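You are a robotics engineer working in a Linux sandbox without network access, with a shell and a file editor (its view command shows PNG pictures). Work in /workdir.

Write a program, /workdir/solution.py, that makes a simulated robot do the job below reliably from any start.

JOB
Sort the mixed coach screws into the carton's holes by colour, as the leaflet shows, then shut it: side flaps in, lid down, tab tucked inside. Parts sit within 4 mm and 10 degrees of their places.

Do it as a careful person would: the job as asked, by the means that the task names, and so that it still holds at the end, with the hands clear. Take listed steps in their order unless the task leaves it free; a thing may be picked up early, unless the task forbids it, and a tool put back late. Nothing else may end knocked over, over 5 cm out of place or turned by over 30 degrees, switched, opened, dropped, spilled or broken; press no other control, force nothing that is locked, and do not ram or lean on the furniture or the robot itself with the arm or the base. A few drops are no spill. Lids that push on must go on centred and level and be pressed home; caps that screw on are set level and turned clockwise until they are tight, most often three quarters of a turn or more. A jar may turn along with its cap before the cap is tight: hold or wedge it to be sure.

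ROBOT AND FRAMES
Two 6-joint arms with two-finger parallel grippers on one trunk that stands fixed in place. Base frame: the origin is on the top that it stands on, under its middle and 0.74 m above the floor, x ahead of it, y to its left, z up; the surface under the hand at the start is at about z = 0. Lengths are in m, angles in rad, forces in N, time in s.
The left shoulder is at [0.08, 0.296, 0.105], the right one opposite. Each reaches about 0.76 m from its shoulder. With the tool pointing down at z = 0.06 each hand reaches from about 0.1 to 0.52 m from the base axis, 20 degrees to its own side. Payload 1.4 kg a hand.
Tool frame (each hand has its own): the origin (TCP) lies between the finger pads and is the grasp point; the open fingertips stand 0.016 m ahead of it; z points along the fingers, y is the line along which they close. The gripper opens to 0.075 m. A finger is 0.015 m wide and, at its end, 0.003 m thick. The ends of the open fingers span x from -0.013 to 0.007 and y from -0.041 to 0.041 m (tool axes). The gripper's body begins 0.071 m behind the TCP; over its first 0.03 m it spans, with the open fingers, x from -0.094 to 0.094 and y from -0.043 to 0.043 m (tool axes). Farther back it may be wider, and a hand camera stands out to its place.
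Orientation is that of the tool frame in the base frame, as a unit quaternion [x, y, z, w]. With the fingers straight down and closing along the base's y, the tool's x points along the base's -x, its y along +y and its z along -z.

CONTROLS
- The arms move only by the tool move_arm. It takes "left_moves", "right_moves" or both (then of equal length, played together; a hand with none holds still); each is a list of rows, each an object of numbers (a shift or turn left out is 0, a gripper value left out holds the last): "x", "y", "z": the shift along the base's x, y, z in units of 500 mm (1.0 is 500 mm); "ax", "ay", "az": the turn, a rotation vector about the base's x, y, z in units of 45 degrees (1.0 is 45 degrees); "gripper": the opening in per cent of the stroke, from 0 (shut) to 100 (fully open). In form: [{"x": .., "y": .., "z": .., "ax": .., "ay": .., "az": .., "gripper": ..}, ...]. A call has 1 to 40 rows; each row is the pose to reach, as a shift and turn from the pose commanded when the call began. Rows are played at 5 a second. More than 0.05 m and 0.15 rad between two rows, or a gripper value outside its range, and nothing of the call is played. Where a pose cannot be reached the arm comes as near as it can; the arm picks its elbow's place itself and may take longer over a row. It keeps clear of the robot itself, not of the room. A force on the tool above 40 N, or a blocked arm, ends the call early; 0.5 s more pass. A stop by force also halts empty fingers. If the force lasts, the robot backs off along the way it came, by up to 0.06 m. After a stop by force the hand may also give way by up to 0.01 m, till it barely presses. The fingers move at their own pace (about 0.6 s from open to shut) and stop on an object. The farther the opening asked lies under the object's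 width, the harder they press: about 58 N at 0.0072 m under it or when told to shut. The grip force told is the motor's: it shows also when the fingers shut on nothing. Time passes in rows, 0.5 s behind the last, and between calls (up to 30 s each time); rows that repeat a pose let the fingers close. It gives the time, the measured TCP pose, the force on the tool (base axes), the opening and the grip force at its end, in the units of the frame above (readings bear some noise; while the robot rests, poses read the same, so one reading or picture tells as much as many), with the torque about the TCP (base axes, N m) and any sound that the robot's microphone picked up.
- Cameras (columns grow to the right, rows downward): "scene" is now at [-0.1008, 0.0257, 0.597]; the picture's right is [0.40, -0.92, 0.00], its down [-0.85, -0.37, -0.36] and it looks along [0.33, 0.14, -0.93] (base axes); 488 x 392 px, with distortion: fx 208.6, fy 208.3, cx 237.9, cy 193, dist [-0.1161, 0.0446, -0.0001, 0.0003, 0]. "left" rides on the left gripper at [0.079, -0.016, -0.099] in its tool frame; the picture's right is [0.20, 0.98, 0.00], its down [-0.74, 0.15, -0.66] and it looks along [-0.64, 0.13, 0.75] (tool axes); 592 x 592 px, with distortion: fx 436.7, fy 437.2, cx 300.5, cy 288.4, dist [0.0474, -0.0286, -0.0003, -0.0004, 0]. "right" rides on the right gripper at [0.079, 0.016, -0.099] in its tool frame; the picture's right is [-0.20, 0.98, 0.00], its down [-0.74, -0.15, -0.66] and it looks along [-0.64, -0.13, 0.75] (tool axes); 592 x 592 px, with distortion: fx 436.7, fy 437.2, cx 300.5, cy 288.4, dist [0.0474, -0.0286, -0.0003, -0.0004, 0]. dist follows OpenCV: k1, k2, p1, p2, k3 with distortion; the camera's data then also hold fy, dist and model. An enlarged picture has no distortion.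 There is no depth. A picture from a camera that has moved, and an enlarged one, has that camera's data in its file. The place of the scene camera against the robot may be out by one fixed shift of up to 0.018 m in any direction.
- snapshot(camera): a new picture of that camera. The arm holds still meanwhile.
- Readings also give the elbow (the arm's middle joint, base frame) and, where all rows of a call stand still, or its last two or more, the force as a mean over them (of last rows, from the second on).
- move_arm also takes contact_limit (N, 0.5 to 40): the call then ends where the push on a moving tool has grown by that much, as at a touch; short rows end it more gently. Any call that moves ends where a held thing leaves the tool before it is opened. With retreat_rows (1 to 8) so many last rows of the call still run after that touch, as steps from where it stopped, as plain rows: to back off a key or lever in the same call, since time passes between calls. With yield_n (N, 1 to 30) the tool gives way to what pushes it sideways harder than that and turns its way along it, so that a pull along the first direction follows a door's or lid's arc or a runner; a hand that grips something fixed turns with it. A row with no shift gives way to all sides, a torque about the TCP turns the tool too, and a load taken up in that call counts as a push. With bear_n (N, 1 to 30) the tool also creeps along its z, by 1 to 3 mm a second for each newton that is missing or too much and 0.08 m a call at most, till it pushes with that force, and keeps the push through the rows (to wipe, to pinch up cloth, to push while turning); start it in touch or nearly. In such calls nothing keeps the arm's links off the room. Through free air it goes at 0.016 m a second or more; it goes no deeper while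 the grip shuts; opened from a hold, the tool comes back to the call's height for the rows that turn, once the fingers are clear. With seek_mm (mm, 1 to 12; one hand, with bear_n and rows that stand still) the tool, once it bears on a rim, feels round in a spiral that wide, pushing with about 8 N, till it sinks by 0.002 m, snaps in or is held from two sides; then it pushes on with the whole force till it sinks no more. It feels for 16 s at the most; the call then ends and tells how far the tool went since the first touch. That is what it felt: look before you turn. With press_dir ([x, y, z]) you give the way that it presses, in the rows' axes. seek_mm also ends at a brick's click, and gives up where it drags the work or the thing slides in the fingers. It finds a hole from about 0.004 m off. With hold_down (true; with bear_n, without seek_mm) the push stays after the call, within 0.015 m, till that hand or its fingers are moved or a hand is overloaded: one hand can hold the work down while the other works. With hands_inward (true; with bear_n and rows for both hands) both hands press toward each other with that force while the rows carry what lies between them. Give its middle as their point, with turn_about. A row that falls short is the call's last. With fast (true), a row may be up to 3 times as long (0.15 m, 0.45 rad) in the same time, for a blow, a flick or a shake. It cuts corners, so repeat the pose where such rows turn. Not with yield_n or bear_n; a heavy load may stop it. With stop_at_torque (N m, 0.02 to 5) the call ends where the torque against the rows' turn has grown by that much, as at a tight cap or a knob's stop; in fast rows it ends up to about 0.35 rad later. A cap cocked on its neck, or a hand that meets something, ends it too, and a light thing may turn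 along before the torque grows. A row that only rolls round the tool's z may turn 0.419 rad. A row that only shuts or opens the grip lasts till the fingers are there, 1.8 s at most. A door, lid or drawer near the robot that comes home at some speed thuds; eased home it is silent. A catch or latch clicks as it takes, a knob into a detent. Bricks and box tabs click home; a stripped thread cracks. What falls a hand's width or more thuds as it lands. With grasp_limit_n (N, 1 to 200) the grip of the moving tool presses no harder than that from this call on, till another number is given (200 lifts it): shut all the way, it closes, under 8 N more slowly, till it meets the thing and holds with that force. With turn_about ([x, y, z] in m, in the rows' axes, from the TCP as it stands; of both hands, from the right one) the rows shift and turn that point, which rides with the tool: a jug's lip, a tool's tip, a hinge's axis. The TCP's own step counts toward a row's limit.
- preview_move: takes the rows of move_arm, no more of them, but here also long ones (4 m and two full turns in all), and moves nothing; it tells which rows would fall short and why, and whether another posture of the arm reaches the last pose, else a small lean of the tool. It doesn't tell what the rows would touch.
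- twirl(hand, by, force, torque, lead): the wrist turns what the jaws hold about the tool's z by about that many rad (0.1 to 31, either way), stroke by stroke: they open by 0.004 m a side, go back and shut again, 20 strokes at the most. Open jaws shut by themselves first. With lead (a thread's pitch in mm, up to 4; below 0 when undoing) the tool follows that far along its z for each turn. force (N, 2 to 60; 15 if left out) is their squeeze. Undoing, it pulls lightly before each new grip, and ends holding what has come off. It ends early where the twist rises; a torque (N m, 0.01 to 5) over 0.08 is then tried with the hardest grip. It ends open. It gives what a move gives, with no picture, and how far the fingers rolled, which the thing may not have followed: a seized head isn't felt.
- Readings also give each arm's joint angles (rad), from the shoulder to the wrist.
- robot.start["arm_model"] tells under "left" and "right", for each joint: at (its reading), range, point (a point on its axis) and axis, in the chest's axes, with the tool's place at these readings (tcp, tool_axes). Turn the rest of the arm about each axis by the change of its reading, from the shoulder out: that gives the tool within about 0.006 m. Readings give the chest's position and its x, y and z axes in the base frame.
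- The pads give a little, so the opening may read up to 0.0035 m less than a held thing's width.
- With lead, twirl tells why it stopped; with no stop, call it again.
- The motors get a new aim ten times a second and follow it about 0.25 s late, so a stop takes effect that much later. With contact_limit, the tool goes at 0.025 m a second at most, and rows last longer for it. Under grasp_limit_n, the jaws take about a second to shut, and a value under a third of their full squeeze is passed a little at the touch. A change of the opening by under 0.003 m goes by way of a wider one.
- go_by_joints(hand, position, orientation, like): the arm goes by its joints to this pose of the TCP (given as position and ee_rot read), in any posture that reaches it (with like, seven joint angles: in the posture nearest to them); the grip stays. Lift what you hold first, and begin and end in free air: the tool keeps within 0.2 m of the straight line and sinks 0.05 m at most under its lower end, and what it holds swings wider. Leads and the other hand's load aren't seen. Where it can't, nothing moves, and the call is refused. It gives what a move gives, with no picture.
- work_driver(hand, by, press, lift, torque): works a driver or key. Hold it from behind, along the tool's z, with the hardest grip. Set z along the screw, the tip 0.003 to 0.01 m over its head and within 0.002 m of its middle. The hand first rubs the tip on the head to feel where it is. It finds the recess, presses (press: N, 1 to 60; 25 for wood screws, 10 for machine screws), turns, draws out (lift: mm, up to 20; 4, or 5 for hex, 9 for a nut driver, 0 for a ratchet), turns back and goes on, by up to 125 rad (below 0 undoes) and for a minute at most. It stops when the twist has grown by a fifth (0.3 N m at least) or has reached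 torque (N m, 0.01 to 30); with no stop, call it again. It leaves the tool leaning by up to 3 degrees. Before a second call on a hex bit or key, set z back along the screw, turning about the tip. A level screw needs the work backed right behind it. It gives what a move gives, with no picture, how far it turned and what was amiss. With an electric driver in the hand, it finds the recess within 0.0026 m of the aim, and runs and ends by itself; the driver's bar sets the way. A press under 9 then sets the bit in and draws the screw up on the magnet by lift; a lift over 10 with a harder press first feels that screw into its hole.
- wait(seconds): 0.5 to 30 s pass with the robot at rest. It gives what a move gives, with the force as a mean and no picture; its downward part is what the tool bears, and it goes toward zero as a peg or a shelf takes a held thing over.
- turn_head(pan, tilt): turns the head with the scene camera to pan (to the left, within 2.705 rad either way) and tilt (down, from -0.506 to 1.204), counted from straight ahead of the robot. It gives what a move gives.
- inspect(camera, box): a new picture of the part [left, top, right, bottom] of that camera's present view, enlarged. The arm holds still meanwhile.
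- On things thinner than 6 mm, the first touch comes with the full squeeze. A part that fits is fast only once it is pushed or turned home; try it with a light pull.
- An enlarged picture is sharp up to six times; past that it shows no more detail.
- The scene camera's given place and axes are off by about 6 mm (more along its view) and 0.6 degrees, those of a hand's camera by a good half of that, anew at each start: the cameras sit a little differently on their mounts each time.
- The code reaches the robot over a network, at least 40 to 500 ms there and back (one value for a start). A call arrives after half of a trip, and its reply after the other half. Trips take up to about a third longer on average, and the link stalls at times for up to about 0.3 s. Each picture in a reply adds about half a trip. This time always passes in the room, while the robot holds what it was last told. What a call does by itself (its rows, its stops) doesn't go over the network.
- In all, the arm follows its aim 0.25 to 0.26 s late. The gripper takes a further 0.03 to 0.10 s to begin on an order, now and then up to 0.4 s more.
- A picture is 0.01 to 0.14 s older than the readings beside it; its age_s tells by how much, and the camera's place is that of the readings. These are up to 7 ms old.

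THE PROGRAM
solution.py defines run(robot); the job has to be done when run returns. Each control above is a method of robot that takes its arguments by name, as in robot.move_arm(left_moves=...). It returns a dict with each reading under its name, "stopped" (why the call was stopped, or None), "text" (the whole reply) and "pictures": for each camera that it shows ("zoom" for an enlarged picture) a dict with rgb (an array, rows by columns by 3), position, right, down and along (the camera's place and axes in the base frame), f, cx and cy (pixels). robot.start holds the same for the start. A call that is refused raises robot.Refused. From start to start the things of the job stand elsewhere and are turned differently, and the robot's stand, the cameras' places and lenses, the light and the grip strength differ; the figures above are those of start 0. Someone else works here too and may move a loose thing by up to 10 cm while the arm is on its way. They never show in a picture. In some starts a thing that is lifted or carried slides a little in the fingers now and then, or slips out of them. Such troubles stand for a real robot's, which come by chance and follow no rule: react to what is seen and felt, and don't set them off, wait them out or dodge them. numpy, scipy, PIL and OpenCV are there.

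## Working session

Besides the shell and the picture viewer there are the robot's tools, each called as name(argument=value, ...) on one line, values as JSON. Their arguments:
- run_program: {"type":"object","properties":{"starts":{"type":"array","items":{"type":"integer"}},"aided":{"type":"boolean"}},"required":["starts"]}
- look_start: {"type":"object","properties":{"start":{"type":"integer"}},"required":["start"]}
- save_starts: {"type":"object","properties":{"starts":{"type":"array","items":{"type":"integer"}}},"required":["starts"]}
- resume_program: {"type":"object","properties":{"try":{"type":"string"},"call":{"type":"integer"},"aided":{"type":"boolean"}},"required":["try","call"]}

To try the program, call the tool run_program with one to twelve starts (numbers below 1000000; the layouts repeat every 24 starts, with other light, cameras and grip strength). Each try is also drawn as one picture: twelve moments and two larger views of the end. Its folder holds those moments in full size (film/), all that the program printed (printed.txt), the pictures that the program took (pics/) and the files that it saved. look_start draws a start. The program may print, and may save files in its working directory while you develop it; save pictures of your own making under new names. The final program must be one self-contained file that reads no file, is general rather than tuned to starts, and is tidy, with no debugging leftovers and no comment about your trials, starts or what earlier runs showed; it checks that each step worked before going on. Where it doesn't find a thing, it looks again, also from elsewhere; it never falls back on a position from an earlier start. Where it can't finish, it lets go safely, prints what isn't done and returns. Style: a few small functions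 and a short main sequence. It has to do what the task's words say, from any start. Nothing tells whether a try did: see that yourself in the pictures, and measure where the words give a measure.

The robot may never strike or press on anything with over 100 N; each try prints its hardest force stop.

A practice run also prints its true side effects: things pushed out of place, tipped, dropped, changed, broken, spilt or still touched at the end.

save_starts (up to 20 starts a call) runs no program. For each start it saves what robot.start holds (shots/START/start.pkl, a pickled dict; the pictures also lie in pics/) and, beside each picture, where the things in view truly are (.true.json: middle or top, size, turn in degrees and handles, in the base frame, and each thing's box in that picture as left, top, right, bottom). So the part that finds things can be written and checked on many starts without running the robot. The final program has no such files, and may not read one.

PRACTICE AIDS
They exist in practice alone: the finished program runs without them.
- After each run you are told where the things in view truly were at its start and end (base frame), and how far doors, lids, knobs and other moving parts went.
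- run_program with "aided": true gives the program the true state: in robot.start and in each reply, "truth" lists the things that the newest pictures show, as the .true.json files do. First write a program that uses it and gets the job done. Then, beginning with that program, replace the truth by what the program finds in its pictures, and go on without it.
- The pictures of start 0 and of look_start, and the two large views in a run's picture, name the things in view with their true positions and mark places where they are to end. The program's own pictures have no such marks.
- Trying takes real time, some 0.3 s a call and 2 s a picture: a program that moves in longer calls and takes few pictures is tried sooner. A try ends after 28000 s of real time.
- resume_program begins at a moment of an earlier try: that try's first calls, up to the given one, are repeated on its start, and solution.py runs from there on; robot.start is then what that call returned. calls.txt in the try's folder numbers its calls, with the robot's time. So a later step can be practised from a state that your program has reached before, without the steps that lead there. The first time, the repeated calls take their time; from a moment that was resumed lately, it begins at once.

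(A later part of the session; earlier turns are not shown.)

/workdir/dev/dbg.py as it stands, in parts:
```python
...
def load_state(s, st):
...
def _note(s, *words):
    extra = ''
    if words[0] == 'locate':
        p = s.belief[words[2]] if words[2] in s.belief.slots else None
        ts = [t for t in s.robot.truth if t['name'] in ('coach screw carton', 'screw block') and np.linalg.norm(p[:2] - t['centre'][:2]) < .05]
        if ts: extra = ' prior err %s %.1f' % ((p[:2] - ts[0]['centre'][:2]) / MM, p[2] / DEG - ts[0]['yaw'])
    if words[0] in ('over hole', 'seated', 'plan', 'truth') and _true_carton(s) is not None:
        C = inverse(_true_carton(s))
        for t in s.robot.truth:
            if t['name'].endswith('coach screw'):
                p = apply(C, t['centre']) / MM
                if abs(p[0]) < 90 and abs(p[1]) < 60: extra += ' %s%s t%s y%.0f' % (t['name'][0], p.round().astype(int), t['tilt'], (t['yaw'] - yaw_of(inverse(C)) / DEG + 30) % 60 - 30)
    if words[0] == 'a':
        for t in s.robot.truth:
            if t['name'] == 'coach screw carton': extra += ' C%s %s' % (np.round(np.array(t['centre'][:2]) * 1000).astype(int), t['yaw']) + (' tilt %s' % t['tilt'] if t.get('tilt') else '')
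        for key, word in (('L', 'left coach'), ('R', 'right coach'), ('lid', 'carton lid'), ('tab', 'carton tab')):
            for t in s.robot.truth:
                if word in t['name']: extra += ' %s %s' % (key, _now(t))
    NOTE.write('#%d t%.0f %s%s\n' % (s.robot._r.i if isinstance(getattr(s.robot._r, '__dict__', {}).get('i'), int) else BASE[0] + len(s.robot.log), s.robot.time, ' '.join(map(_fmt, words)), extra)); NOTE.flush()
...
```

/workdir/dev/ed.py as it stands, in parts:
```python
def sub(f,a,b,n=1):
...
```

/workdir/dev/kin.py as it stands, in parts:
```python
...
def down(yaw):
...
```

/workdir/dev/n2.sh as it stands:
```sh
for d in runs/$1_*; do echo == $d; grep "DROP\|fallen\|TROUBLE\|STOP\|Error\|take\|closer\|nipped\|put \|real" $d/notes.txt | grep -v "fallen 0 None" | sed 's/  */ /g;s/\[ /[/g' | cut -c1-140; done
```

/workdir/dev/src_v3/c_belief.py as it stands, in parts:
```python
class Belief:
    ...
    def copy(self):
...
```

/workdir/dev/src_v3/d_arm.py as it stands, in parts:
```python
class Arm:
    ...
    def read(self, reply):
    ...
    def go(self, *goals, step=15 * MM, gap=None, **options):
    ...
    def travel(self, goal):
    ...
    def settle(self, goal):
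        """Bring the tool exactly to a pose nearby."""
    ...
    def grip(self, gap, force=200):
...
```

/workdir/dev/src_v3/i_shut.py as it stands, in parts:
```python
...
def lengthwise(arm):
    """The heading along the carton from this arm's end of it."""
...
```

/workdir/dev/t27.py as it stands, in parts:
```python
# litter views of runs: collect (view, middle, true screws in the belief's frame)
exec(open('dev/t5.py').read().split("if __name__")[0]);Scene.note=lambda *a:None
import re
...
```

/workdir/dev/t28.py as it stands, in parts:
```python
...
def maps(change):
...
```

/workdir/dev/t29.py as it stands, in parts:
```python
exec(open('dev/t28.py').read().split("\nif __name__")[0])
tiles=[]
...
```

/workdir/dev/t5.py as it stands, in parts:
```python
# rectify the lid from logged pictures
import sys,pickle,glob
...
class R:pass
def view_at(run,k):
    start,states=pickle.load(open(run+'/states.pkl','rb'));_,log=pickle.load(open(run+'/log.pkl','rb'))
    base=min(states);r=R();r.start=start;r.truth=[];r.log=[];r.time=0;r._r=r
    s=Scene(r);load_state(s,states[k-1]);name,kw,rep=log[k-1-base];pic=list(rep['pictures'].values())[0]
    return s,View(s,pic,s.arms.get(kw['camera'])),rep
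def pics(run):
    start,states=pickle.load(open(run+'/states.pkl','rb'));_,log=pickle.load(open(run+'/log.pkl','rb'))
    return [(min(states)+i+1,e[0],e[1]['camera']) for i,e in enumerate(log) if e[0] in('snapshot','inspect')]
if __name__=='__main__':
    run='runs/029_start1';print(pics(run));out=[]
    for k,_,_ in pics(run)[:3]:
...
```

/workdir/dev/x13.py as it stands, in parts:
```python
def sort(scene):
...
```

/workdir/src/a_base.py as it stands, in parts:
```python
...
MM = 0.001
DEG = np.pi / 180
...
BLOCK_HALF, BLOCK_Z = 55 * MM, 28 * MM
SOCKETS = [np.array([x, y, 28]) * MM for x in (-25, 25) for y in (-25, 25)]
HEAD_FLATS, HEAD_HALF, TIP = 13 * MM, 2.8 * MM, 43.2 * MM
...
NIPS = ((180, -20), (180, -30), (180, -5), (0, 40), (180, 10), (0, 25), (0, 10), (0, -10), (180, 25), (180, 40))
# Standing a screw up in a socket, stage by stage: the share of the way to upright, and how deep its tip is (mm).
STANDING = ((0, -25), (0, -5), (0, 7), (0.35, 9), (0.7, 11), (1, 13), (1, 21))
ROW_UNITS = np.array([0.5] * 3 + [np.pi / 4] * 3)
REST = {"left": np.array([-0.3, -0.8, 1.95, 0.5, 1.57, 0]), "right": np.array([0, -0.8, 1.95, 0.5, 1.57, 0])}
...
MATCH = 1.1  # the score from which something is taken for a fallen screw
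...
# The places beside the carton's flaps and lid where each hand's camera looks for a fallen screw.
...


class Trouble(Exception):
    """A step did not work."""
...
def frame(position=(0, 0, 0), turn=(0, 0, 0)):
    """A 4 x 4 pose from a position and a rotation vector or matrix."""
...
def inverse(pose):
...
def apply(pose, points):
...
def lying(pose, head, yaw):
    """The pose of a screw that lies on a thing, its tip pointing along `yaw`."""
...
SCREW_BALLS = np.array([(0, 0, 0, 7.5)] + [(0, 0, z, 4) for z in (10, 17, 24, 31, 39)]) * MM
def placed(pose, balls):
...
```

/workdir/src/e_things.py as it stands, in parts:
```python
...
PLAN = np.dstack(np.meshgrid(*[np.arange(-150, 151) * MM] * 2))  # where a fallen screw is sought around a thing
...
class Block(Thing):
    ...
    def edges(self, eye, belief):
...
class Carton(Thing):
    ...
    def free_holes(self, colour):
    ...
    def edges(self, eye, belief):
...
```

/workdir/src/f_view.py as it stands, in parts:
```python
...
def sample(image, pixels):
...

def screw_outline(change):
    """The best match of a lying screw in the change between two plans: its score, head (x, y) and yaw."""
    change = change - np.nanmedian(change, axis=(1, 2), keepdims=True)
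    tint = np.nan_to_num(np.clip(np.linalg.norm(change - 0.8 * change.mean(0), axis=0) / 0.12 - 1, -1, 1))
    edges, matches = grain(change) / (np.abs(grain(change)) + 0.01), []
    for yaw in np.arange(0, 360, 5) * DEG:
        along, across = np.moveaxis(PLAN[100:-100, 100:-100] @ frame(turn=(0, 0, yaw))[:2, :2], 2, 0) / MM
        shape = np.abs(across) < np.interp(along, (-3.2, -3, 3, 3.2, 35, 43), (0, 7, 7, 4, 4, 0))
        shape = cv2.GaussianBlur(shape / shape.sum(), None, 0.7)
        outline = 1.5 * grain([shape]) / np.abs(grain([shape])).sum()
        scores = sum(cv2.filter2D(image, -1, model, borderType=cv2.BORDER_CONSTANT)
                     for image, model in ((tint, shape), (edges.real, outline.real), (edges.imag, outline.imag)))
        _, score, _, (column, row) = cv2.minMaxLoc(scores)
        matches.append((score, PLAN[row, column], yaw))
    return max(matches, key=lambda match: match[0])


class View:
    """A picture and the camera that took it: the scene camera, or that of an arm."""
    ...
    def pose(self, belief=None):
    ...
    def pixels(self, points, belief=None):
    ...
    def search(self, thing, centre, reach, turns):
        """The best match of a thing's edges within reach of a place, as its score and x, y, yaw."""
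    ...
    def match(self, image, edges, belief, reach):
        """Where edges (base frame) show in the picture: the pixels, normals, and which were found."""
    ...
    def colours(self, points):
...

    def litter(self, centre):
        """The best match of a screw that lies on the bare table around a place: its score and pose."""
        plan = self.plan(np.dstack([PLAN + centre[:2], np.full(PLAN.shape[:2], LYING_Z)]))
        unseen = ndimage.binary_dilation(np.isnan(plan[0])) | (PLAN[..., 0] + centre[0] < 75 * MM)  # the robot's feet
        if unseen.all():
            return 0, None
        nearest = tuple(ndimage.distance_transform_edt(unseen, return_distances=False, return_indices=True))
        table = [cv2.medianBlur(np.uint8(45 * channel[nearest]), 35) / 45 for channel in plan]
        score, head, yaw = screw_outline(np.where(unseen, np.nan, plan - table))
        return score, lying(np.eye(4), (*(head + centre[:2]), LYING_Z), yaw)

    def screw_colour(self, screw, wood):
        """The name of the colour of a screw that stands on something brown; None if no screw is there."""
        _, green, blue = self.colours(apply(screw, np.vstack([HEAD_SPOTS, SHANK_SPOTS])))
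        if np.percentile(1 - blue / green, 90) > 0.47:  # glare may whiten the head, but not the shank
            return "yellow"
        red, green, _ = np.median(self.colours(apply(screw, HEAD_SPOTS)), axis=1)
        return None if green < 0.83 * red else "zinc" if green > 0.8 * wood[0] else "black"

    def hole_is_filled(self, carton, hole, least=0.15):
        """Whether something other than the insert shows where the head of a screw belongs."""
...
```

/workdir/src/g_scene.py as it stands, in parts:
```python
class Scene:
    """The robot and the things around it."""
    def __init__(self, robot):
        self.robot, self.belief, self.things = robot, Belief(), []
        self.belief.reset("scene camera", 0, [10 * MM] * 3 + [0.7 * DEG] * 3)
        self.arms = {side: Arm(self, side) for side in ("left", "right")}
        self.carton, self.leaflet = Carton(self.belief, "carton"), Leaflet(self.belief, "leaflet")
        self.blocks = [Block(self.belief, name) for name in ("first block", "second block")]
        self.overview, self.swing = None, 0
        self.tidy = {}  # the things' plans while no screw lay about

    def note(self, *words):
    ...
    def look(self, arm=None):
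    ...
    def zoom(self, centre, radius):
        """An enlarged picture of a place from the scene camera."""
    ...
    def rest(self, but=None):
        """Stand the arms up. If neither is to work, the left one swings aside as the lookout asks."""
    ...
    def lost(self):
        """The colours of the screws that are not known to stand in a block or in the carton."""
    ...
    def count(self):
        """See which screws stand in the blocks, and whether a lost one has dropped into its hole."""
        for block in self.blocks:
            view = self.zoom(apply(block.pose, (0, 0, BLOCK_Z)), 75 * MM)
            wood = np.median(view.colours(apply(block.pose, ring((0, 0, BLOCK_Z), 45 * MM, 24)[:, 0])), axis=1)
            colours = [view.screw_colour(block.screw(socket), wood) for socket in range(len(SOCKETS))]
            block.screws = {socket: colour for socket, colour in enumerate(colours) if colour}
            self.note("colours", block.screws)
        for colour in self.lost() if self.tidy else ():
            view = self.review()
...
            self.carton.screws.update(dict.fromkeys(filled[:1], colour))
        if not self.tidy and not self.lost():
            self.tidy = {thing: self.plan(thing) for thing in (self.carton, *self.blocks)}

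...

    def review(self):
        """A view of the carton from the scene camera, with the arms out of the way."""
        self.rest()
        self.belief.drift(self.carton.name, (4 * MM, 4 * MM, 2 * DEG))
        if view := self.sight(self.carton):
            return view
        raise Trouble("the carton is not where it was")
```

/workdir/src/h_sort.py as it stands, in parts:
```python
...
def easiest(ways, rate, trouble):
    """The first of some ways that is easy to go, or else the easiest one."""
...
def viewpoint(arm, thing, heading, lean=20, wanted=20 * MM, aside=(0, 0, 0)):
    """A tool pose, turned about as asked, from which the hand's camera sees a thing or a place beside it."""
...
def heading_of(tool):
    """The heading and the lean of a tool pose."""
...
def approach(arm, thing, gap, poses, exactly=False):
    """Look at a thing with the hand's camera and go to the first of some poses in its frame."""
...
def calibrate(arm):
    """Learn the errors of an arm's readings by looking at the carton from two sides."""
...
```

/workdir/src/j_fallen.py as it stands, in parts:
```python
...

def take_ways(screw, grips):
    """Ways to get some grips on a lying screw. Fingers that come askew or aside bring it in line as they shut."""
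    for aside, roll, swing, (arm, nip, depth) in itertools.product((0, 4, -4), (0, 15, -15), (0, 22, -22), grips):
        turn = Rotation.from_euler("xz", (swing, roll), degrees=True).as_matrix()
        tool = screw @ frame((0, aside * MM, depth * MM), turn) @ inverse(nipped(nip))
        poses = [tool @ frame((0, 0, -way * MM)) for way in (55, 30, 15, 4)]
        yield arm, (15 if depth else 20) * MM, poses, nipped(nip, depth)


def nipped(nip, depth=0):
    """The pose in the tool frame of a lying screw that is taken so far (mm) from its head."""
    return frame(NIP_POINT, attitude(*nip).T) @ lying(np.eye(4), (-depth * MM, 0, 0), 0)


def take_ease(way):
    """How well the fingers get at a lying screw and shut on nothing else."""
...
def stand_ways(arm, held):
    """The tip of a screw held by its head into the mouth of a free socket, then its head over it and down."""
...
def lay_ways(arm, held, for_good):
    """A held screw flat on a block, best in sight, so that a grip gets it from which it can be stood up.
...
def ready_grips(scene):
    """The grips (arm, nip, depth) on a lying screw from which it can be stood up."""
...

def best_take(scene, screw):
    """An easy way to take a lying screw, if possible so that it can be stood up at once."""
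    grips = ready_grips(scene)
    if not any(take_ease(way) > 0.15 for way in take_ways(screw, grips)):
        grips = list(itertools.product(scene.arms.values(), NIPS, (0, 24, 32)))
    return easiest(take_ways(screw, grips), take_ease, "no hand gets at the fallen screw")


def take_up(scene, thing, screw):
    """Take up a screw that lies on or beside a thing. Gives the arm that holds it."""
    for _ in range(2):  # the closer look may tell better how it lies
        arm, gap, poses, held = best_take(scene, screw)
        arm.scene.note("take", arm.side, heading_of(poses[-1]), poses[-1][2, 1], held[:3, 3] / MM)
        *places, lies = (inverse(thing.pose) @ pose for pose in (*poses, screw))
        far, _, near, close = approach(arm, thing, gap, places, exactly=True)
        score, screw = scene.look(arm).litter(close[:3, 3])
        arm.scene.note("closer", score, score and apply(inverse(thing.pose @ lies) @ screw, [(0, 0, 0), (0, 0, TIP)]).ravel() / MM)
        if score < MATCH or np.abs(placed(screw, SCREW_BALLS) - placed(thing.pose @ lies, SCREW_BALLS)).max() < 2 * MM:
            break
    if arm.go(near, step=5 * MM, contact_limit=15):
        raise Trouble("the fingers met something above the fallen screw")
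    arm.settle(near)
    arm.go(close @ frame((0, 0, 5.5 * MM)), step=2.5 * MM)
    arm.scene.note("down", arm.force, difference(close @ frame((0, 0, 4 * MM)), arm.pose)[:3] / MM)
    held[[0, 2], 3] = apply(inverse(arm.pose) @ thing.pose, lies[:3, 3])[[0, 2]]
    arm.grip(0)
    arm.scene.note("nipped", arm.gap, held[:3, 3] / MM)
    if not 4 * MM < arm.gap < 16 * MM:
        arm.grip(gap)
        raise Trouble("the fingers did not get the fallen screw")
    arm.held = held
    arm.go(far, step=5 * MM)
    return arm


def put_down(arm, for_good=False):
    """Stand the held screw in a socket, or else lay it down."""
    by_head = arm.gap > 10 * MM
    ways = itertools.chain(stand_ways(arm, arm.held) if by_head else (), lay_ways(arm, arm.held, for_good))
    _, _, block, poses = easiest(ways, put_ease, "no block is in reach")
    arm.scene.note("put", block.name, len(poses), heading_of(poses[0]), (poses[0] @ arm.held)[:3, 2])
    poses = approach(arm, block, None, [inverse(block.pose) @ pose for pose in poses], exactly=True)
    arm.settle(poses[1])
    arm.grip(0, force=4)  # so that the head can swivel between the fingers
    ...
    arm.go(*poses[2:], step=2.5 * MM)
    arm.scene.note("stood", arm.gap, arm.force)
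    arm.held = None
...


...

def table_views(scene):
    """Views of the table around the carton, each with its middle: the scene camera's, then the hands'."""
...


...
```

View /tmp/a.png

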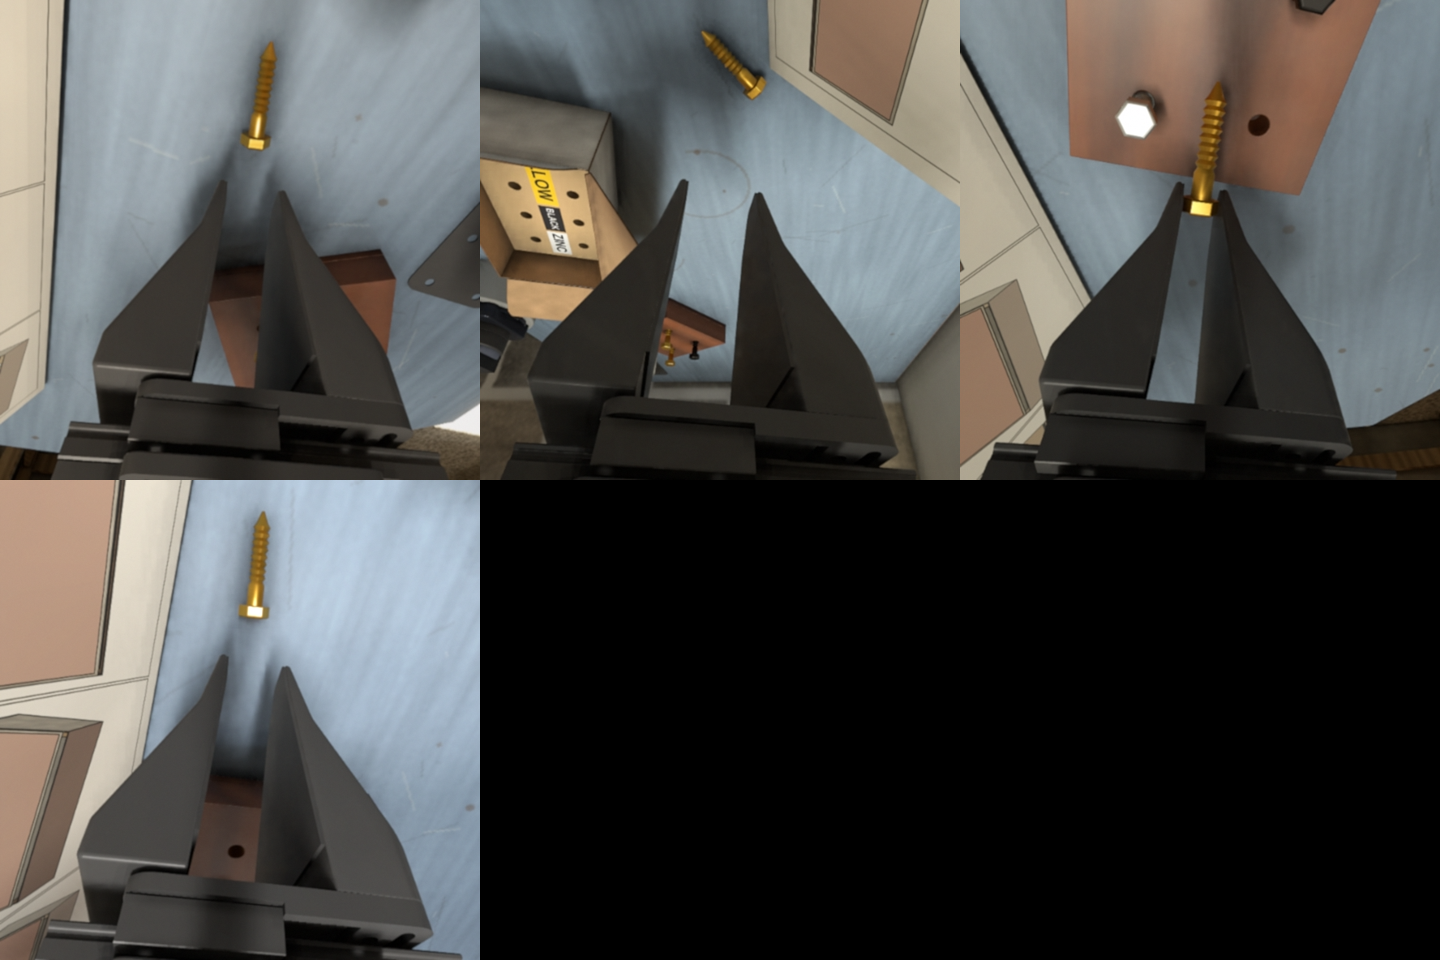

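```bash
cd /workdir; cat > dev/t32.py <<'E'
# last hand picture before a call, with the believed held screw and sockets
exec(open('dev/t5.py').read().split("\nif __name__")[0]);Scene.note=lambda *a:None
from PIL import Image
out=[]
for a in sys.argv[1:]:
    run,ks=a.split(':');run=glob.glob('runs/'+run+'*')[0];start,log=pickle.load(open(run+'/log.pkl','rb'));start,states=pickle.load(open(run+'/states.pkl','rb'))
    for k in map(int,ks.split(',')):
        while log[k-1][0]!='snapshot':k-=1
        r=R();r.start=start;r.truth=[];r.log=[];r.time=0;r._r=r;s=Scene(r);load_state(s,states[k]);cam=log[k-1][1]['camera'];arm=s.arms[cam]
        v=View(s,log[k-1][2]['pictures'][cam],arm);im=v.rgb.astype(np.uint8).copy()
        for p in v.pixels(apply(arm.pose@arm.held,[(0,0,0),(0,0,TIP)])):cv2.circle(im,tuple(map(int,p)),3,(255,0,0),-1)
        for b in s.blocks:
            for p in v.pixels(apply(b.pose,np.r_[SOCKETS,b.edges(np.array([0,0,1.]),None)[:,0]])):
                if np.abs(p).max()<2000:cv2.circle(im,tuple(map(int,p)),2,(0,255,0),-1)
        cv2.putText(im,run[9:]+':%d'%k,(3,380),0,.6,(255,255,0),1);out.append(im[:400,46:546])
    del log,states
out+=[out[0]*0]*(-len(out)%3)
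Image.fromarray(np.vstack([np.hstack(out[i:i+3]) for i in range(0,len(out),3)])).save('/tmp/a.png')
E
python3 dev/t32.py 057_start112:81 057_start105:86,161 057_start109:82,209 057_start78:110
```

```text
(no output)
```

View /tmp/a.png

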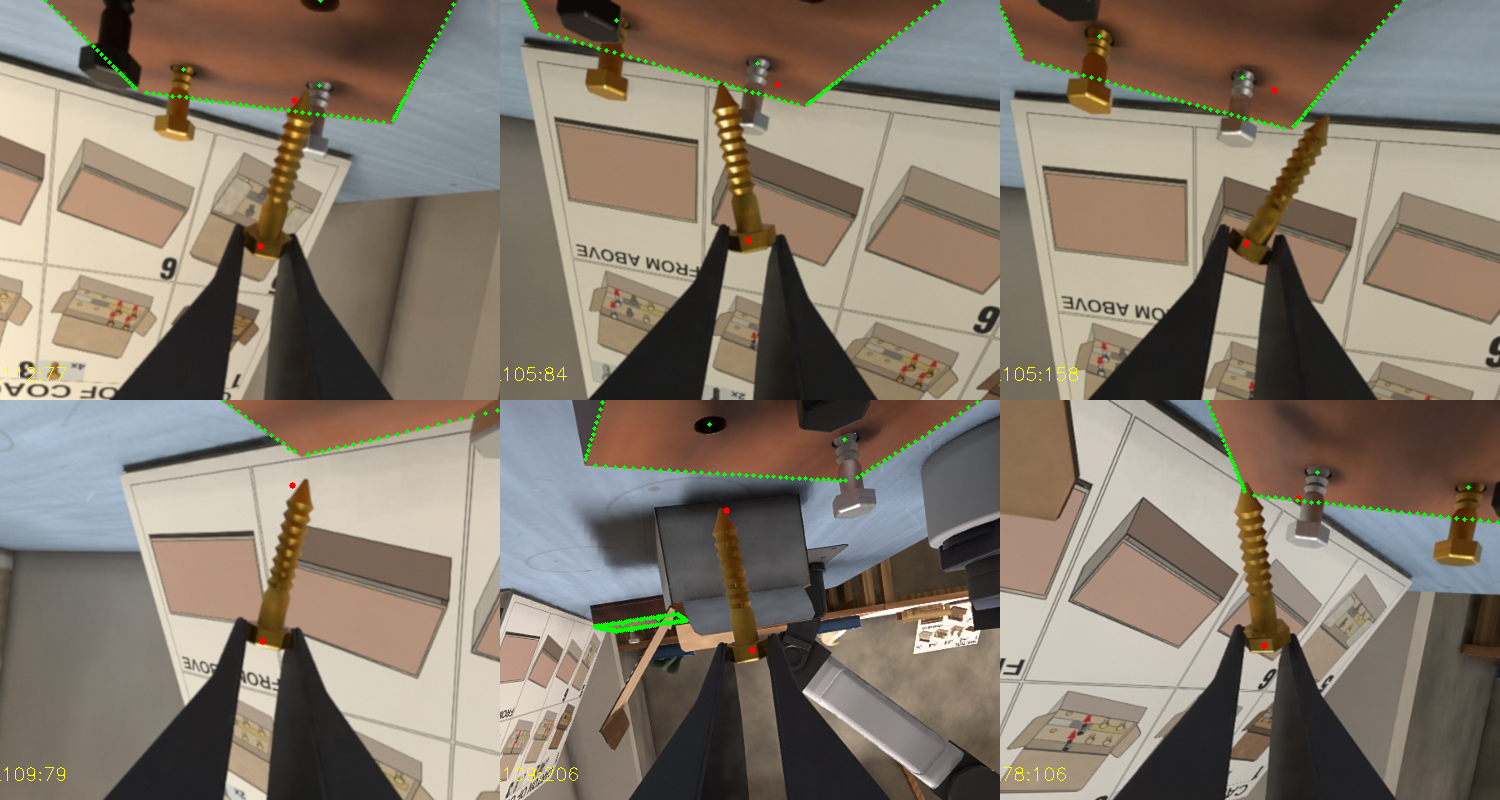

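```bash
cd /workdir; python3 - <<'E'
exec(open('/workdir/dev/ed.py').read())
sub('f','''def screw_outline(change):
    """The best match of a lying screw in the change between two plans: its score, head (x, y) and yaw."""''','''def screw_outline(change, points):
    """The best match of a lying screw in the change between two plans of these points: its score and pose."""''')
sub('f','''        matches.append((score, PLAN[row, column], yaw))
    return max(matches, key=lambda match: match[0])
''','''        matches.append((score, column, row, yaw))
    score, column, row, yaw = max(matches)
    height = sample(points[..., 2], np.array([(column + 12 * np.cos(yaw), row + 12 * np.sin(yaw))]).round())
    return score, lying(np.eye(4), (*points[row, column, :2], *height), yaw)
''')
s=open('src/f_view.py').read();a=s.index('    def litter(');b=s.index('    def screw_colour(')
open('src/f_view.py','w').write(s[:a]+'''    def litter(self, centre):
        """The best match of a screw that lies on the table or on a block near a place: its score and pose."""
        points = self.scene.floor(PLAN + centre[:2])
        plan = self.plan(points)
        unseen = ndimage.binary_dilation(np.isnan(plan[0])) | (points[..., 0] < 75 * MM)  # the robot's feet
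        if unseen.all():
            return 0, None
        nearest = tuple(ndimage.distance_transform_edt(unseen, return_distances=False, return_indices=True))
        bare = [cv2.medianBlur(np.uint8(45 * channel[nearest]), 35) / 45 for channel in plan]
        return screw_outline(np.where(unseen, np.nan, plan - bare), points)

'''+s[b:])
s=open('src/g_scene.py').read();a=s.index('        for colour in self.lost() if self.tidy');b=s.index('    def review(')
open('src/g_scene.py','w').write(s[:a]+'''        for colour in () if self.tidy is None else self.lost():
            view = self.review()
            filled = [hole for hole in self.carton.free_holes(colour) if view.hole_is_filled(self.carton, hole, 0.2)]
            self.carton.screws.update(dict.fromkeys(filled[:1], colour))
        if self.tidy is None and not self.lost():
            self.tidy = self.plan()

    def plan(self):
        """The plan of the carton and the table around it."""
        return self.zoom(self.carton.pose[:3, 3], 160 * MM).plan(apply(self.carton.pose, self.carton.floor(PLAN)))

    def floor(self, places):
        """Where the middle of a screw's head is if it lies at these places (x, y), on the table or a block."""
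        points = np.insert(places, 2, 0, axis=-1)
        heights = [block.floor(apply(inverse(block.pose), points)[..., :2])[..., 2] for block in self.blocks]
        return np.insert(places, 2, np.maximum(*heights), axis=-1)

    def stray(self):
        """The likeliest place of a lost screw that the scene camera sees: its score and pose."""
        if self.tidy is None or not self.lost():
            return 0, None
        score, screw = screw_outline(self.plan() - self.tidy, self.carton.floor(PLAN))
        places = [block.pose[:3, 3] for block in self.blocks] + list(apply(self.carton.pose, NOOKS.reshape(-1, 3)))
        matches = [self.zoom(place, 160 * MM).litter(place) for place in places]
        return max((score, self.carton.pose @ screw), *matches, key=lambda match: match[0])

'''+s[b:])
sub('g','''        self.tidy = {}  # the things' plans while no screw lay about''','''        self.tidy = None  # the carton's plan while no screw lay about''')
sub('a','''NOOKS = {side: np.array([(150 * way, 10, 0), (120 * way, 110, 0)]) * MM for side, way in (("left", -1), ("right", 1))}
''','''NOOKS = np.array([[(150 * way, 10, 0), (120 * way, 110, 0)] for way in (-1, 1)]) * MM
''')
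sub('a','''STANDING = ((0, -25), (0, -5), (0, 7), (0.35, 9), (0.7, 11), (1, 13), (1, 21))
''','''STANDING = ((0, -25), (0, -5), (0, 11), (0.35, 11), (0.7, 12), (1, 13), (1, 21))
FEELERS = ((0, 0), (3, 0), (-3, 0), (0, 3), (0, -3), (6, 0), (-6, 0), (3, 4), (-3, -4), (3, -4), (-3, 4))  # mm
''')
s=open('src/j_fallen.py').read();a=s.index('def take_ways(');b=s.index('def nipped(')
s=s[:a]+'''def take_ways(screw, grips, straight=True):
    """Ways to get some grips on a lying screw. Fingers that come askew bring it in line only if they take its shank."""
    asides, swings = ([0], [0]) if straight else ((0, 4, -4), (0, 22, -22))
    for aside, roll, swing, (arm, nip, depth) in itertools.product(asides, (0, 15, -15), swings, grips):
        turn = Rotation.from_euler("xz", (swing, roll), degrees=True).as_matrix()
        tool = screw @ frame((0, aside * MM, depth * MM), turn) @ inverse(nipped(nip))
        poses = [tool @ frame((0, 0, -way * MM)) for way in (55, 30, 15, 4)]
        held = nipped(nip, depth) if depth else nipped(nip) @ frame(turn=turn.T)
        yield arm, (15 if depth else 20) * MM, poses, held


'''+s[b:]
a=s.index('def best_take(');b=s.index('    if arm.go(near')
s=s[:a]+'''def best_take(scene, screw):
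    """An easy way to take a lying screw, if possible so that it can be stood up at once."""
    ways = list(take_ways(screw, ready_grips(scene)))
    if not any(take_ease(way) > 0.15 for way in ways):
        ways = take_ways(screw, list(itertools.product(scene.arms.values(), NIPS, (0, 24, 32))), straight=False)
    return easiest(ways, take_ease, "no hand gets at the fallen screw")


def take_up(scene, screw):
    """Take up a screw that lies on or beside a thing. Gives the arm that holds it."""
    thing = min(scene.carton, *scene.blocks, key=lambda thing: np.linalg.norm((thing.pose - screw)[:2, 3]))
    for _ in range(2):  # the closer look may tell better how it lies
        arm, gap, poses, held = best_take(scene, screw)
        arm.scene.note("take", arm.side, heading_of(poses[-1]), held[1, 2], held[:3, 3] / MM)
        *places, lies = (inverse(thing.pose) @ pose for pose in (*poses, screw))
        far, _, near, close = approach(arm, thing, gap, places, exactly=True)
        score, screw = scene.look(arm).litter(close[:3, 3])
        arm.scene.note("closer", score, score and apply(inverse(thing.pose @ lies) @ screw, [(0, 0, 0), (0, 0, TIP)]).ravel() / MM)
        if score < MATCH or np.abs(placed(screw, SCREW_BALLS) - placed(thing.pose @ lies, SCREW_BALLS)).max() < 2 * MM:
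            break
'''+s[b:]
a=s.index('def put_down(');b=s.index('    arm.scene.note("stood"')
s=s[:a]+'''def feel_socket(arm, poses):
    """Bring the tip of the held screw into a socket. Gives the poses that are left, shifted to where it went in."""
    for shift in FEELERS:
        _, over, inside, *rest = (frame(np.array([*shift, 0]) * MM) @ pose for pose in poses)
        arm.go(over, step=5 * MM)
        arm.settle(over)
        arm.go(inside, step=3 * MM)
        arm.scene.note("feel", shift, arm.force, (arm.pose - inside)[:3, 3] / MM)
        if arm.pose[2, 3] < inside[2, 3] + 6 * MM:
            return rest
    arm.go(poses[0])
    raise Trouble("the fallen screw does not go into a socket")


def put_down(arm, for_good=False):
    """Stand the held screw in a socket, or else lay it down."""
    ready = arm.gap > 10 * MM and abs(arm.held[1, 2]) < 0.1  # held by its head, and straight
    ways = itertools.chain(stand_ways(arm, arm.held) if ready else (), lay_ways(arm, arm.held, for_good))
    _, _, block, poses = easiest(ways, put_ease, "no block is in reach")
    arm.scene.note("put", block.name, len(poses), heading_of(poses[0]), (poses[0] @ arm.held)[:3, 2])
    poses = approach(arm, block, None, [inverse(block.pose) @ pose for pose in poses], exactly=True)
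    if len(poses) == len(STANDING):
        poses = feel_socket(arm, poses)
    else:
        arm.settle(poses[1])
        poses = poses[2:]
    arm.grip(0, force=4)  # so that the head can swivel between the fingers
    arm.scene.note("loose", arm.gap, apply(arm.pose @ arm.held, (0, 0, 0.0202)) / MM, np.arccos(-(arm.pose @ arm.held)[2, 2]) / DEG)
    arm.go(*poses, step=2.5 * MM)
'''+s[b:]
a=s.index('def table_views(')
s=s[:a]+'''def scout(scene):
    """Look for a lost screw beside and behind the carton with the hands' cameras. Gives its pose."""
    for arm, nooks in zip(scene.arms.values(), NOOKS) if scene.tidy is not None else ():
        scene.rest(but=arm)
        calibrate(arm)
        for nook in nooks:
            with contextlib.suppress(Trouble):
                arm.travel(viewpoint(arm, scene.carton, lengthwise(arm) + scene.swing / DEG, lean=0, aside=nook))
            score, screw = scene.look(arm).litter(apply(scene.carton.pose, nook))
            scene.note("fallen", arm.side, score, score and screw[:3, 3] / MM)
            if score > MATCH:
                return screw
    raise Trouble("not every screw is to be seen")


def gather(scene):
    """Account for all the screws. One that has fallen goes back into a block."""
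    for _ in range(6):
        scene.rest()
        score, screw = scene.stray()
        scene.note("fallen", score, score and screw[:3, 3] / MM)
        if score < 1.4 or screw[2, 3] < BLOCK_Z:  # one that lies on a thing might be counted as standing
            scene.count()
        if not scene.lost():
            return
        put_down(take_up(scene, screw if score > MATCH else scout(scene)))
    raise Trouble("a fallen screw is not back in a block")
'''
open('src/j_fallen.py','w').write(s)
E
cat > dev/t33.py <<'E'
# reference-free scores on the blocks in older logs (the three zooms before a 'fallen' note)
exec(open('dev/t5.py').read().split("\nif __name__")[0]);Scene.note=lambda *a:None
import re
for run in sys.argv[1:]:
  for run in sorted(glob.glob('runs/'+run+'*')):
    try:_,log=pickle.load(open(run+'/log.pkl','rb'));start,states=pickle.load(open(run+'/states.pkl','rb'))
    except Exception:continue
    r=R();r.start=start;r.truth=[];r.log=[];r.time=0;r._r=r;s=Scene(r);o=[];last=None
    for l in open(run+'/notes.txt'):
        if ' fallen ' not in l or 'TROUBLE' in l or 'None' in l or 'table' in l:continue
        k=int(l.split()[0][1:]);m=re.search(r'([ybz])\[([^\]]*)\] t(\d+)',l)
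        if m and m.group(0)==last:continue
        last=m and m.group(0);res=[]
        for i,b in enumerate(s.blocks):
            load_state(s,states[k-2+i]);res.append(View(s,log[k-2+i][2]['pictures']['zoom']).litter(b.pose[:3,3]))
        sc,screw=max(res,key=lambda x:x[0]);true=np.array(m.group(2).split(),float)*MM if m else None
        o.append('%s/%.2f%s'%(l.split()[3][:4],sc,'' if true is None else m.group(1)+'%d'%(true[2]*1000)+('+' if np.linalg.norm(apply(screw,(0,0,.02))-true)<.017 else '-')))
    print(run[5:].replace('start',''),' '.join(o),flush=True);del log,states
E
timeout 550 python3 dev/t33.py 057 051 050
```

```text
057_105 0.97/1.48y5- 1.64/1.89y33+ 1.89/1.81y33+ 1.63/1.70y33+ 1.89/1.88y33+ 1.56/1.59y33+ 1.89/1.86y33+ 1.57/1.69y33+ 0.92/1.68y33+ 1.03/1.78y33+ 1.12/1.60y33+
057_109 0.98/1.19y5- 0.04/1.17 1.98/1.95y5+ 0.29/1.19
057_112 0.71/1.69y5+ 0.94/1.89y33+ 0.92/1.88y33+ 0.93/1.89y33+ 1.03/1.86y33+
057_78 1.85/1.83y5+ 1.95/1.86y5+ 1.35/1.64y33+ 1.29/1.50y33+ 0.26/1.05y5- 1.5/1.50y33+ 1.11/1.60y33+ 1.04/1.63y33+ 1.21/1.60y33+ 1.3/1.54y33+ 0.70/0.98y5- 0.83/1.35 1.02/1.06y19-
051_77 1.61/1.30y5-
051_78 0.59/1.01y22-
051_86 1.39/1.44y5- 1.91/1.87y33+ 1.49/1.79y33+ 1.78/1.71y33+ 0.21/1.31 0.16/1.32 1.63/1.34b33- 1.98/1.84b33+ 1.55/1.56b33+ 0.95/1.34 1.45/1.35z33- 1.41/1.35z33-
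051_89 1.54/1.48b5+ 1.03/0.95b33-
050_85 2.03/2.03y5+ 1.47/1.52y32+
050_86 1.42/1.33 1.43/1.32 1.5/1.38 1.5/1.33 1.4/1.33 1.77/1.67b33+ 1.84/1.72b33+
050_87 0.55/1.16 0.58/1.18b5-
050_88 0.86/1.03y5-
```

```bash
cd /workdir; cat > dev/t34.py <<'E'
# cache block-tile plans with truth, and show the best matches that are false
exec(open('dev/t5.py').read().split("\nif __name__")[0]);Scene.note=lambda *a:None
import re
from PIL import Image
D=[]
for run in sys.argv[1:]:
  for run in sorted(glob.glob('runs/'+run+'*')):
    try:_,log=pickle.load(open(run+'/log.pkl','rb'));start,states=pickle.load(open(run+'/states.pkl','rb'))
    except Exception:continue
    r=R();r.start=start;r.truth=[];r.log=[];r.time=0;r._r=r;s=Scene(r);last=0
    for l in open(run+'/notes.txt'):
        if ' fallen ' not in l or 'TROUBLE' in l or 'None' in l or 'table' in l:continue
        k=int(l.split()[0][1:]);ms=re.findall(r'([ybz])\[([^\]]*)\] t(\d+)',l)
        if ms==last:continue
        last=ms
        for i,b in enumerate(s.blocks):
            load_state(s,states[k-2+i]);rep=log[k-2+i][2];v=View(s,rep['pictures']['zoom']);P=s.floor(PLAN+b.pose[:2,3])
            tb=min((t for t in rep['truth'] if t['name']=='screw block'),key=lambda t:np.linalg.norm(b.pose[:2,3]-t['centre'][:2]),default=None)
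            if tb is None:continue
            T=[(c,np.array(p.split(),float)[:2]*MM-tb['centre'][:2]) for c,p,t in ms]
            D.append((run[6:].replace('_start','/')+':%d'%k,'s',v.plan(P).astype(np.float32),T,b.pose[:2,3].copy(),P[...,2]>.02,v.colours(P).astype(np.uint8)))
    del log,states
pickle.dump(D,open('/tmp/blk.pkl','wb'));print(len(D))
E
python3 dev/t34.py 057 051 050; cat > dev/t35.py <<'E'
exec(open('dev/t28.py').read().split("\nif __name__")[0])
B=pickle.load(open('/tmp/blk.pkl','rb'))
def variant(plan,mid,top):return near(np.where((PLAN+mid)[...,0]<.075,np.nan,plan),35,1)
if len(sys.argv)>1:exec(open(sys.argv[1]).read())
pos,neg=[],[]
for name,cam,plan,T,mid,top,raw in B:
    res=variant(plan,mid,top);M=maps(res);far=np.ones(M.shape,bool)
    for c,p in T:
        d=np.linalg.norm(PLAN-p,axis=2);far&=d>.045
        if (d<.006).any() and top[d<.006].any():pos.append((M[d<.006].max(),c))
    neg.append((M[far].max(),name,np.unravel_index(np.where(far,M,-9).argmax(),M.shape),res,raw))
print('pos',' '.join('%.2f%s'%p for p in sorted(pos)));neg.sort(key=lambda x:-x[0]);print('neg',' '.join('%.2f'%n[0] for n in neg[:30]));tiles=[];seen=Counter()
for sc,name,(r,c),res,raw in neg:
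    seen[name.split(':')[0]]+=1
    if seen[name.split(':')[0]]>2 or len(tiles)==18:continue
    out=[]
    for x in (raw-10.,128+200*res):
        x=np.pad(np.moveaxis(x,0,2),((40,40),(40,40),(0,0)),constant_values=np.nan)[r:r+80,c:c+80]
        out.append(cv2.resize(np.where(np.isnan(x),(90,0,90),x).clip(0,255).astype(np.uint8),None,fx=2,fy=2))
    im=np.vstack(out);cv2.putText(im,name+' %.2f'%sc,(2,12),0,.42,(255,255,0),1);tiles.append(im)
tiles+=[tiles[0]*0]*(-len(tiles)%9)
Image.fromarray(np.vstack([np.hstack(tiles[i:i+9]) for i in range(0,len(tiles),9)])).save('/tmp/a.png')
E
python3 dev/t35.py
```

```text
124
pos -0.23y -0.16y -0.12y -0.12b -0.11y -0.08y -0.04y 0.06y 0.13y 0.42b 1.43y 1.46y 1.50y 1.52y 1.54y 1.55y 1.56y 1.57y 1.60y 1.60y 1.63y 1.63y 1.64y 1.64y 1.64y 1.66y 1.67y 1.68y 1.71y 1.74b 1.77y 1.78y 1.80y 1.84y 1.86y 1.93b
neg 1.83 1.81 1.72 1.63 1.48 1.47 1.45 1.45 1.44 1.44 1.44 1.44 1.44 1.44 1.43 1.43 1.34 1.32 1.30 1.30 1.30 1.29 1.29 1.28 1.28 1.26 1.25 1.23 1.19 1.18
```

View /tmp/a.png

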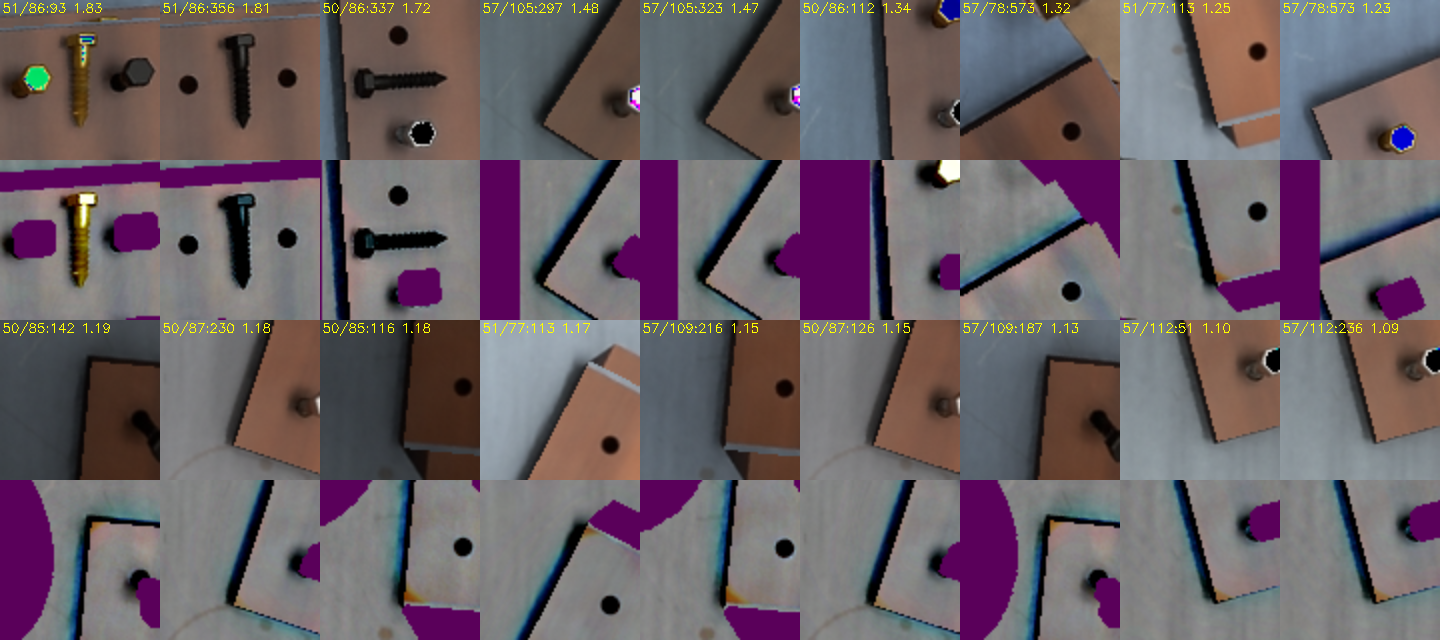

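```bash
cd /workdir; cat > /tmp/v.py <<'E'
def variant(plan,mid,top):
    change=np.full_like(plan,np.nan)
    for level in (top,~top):
        seen=ndimage.binary_erosion(level&np.isfinite(plan[0])&((PLAN+mid)[...,0]>.075))
        if seen.any():
            nearest=tuple(ndimage.distance_transform_edt(~seen,return_distances=False,return_indices=True))
            change=np.where(seen,plan-[cv2.medianBlur(np.uint8(45*c[nearest]),35)/45 for c in plan],change)
    return change
E
python3 dev/t35.py /tmp/v.py
```

```text
pos -0.23y -0.21b -0.19y -0.18y -0.18y -0.18y -0.17y -0.13y -0.05y 0.27b 1.38y 1.39y 1.45y 1.52y 1.52y 1.54y 1.56y 1.57y 1.60y 1.60y 1.63y 1.63y 1.64y 1.64y 1.64y 1.66y 1.66y 1.67y 1.71y 1.75b 1.77y 1.78y 1.81y 1.84y 1.86y 1.93b
neg 1.82 1.82 1.73 1.63 1.34 1.06 0.98 0.93 0.89 0.89 0.86 0.84 0.82 0.79 0.78 0.60 0.55 0.50 0.50 0.44 0.44 0.43 0.43 0.42 0.42 0.42 0.42 0.42 0.41 0.40
```

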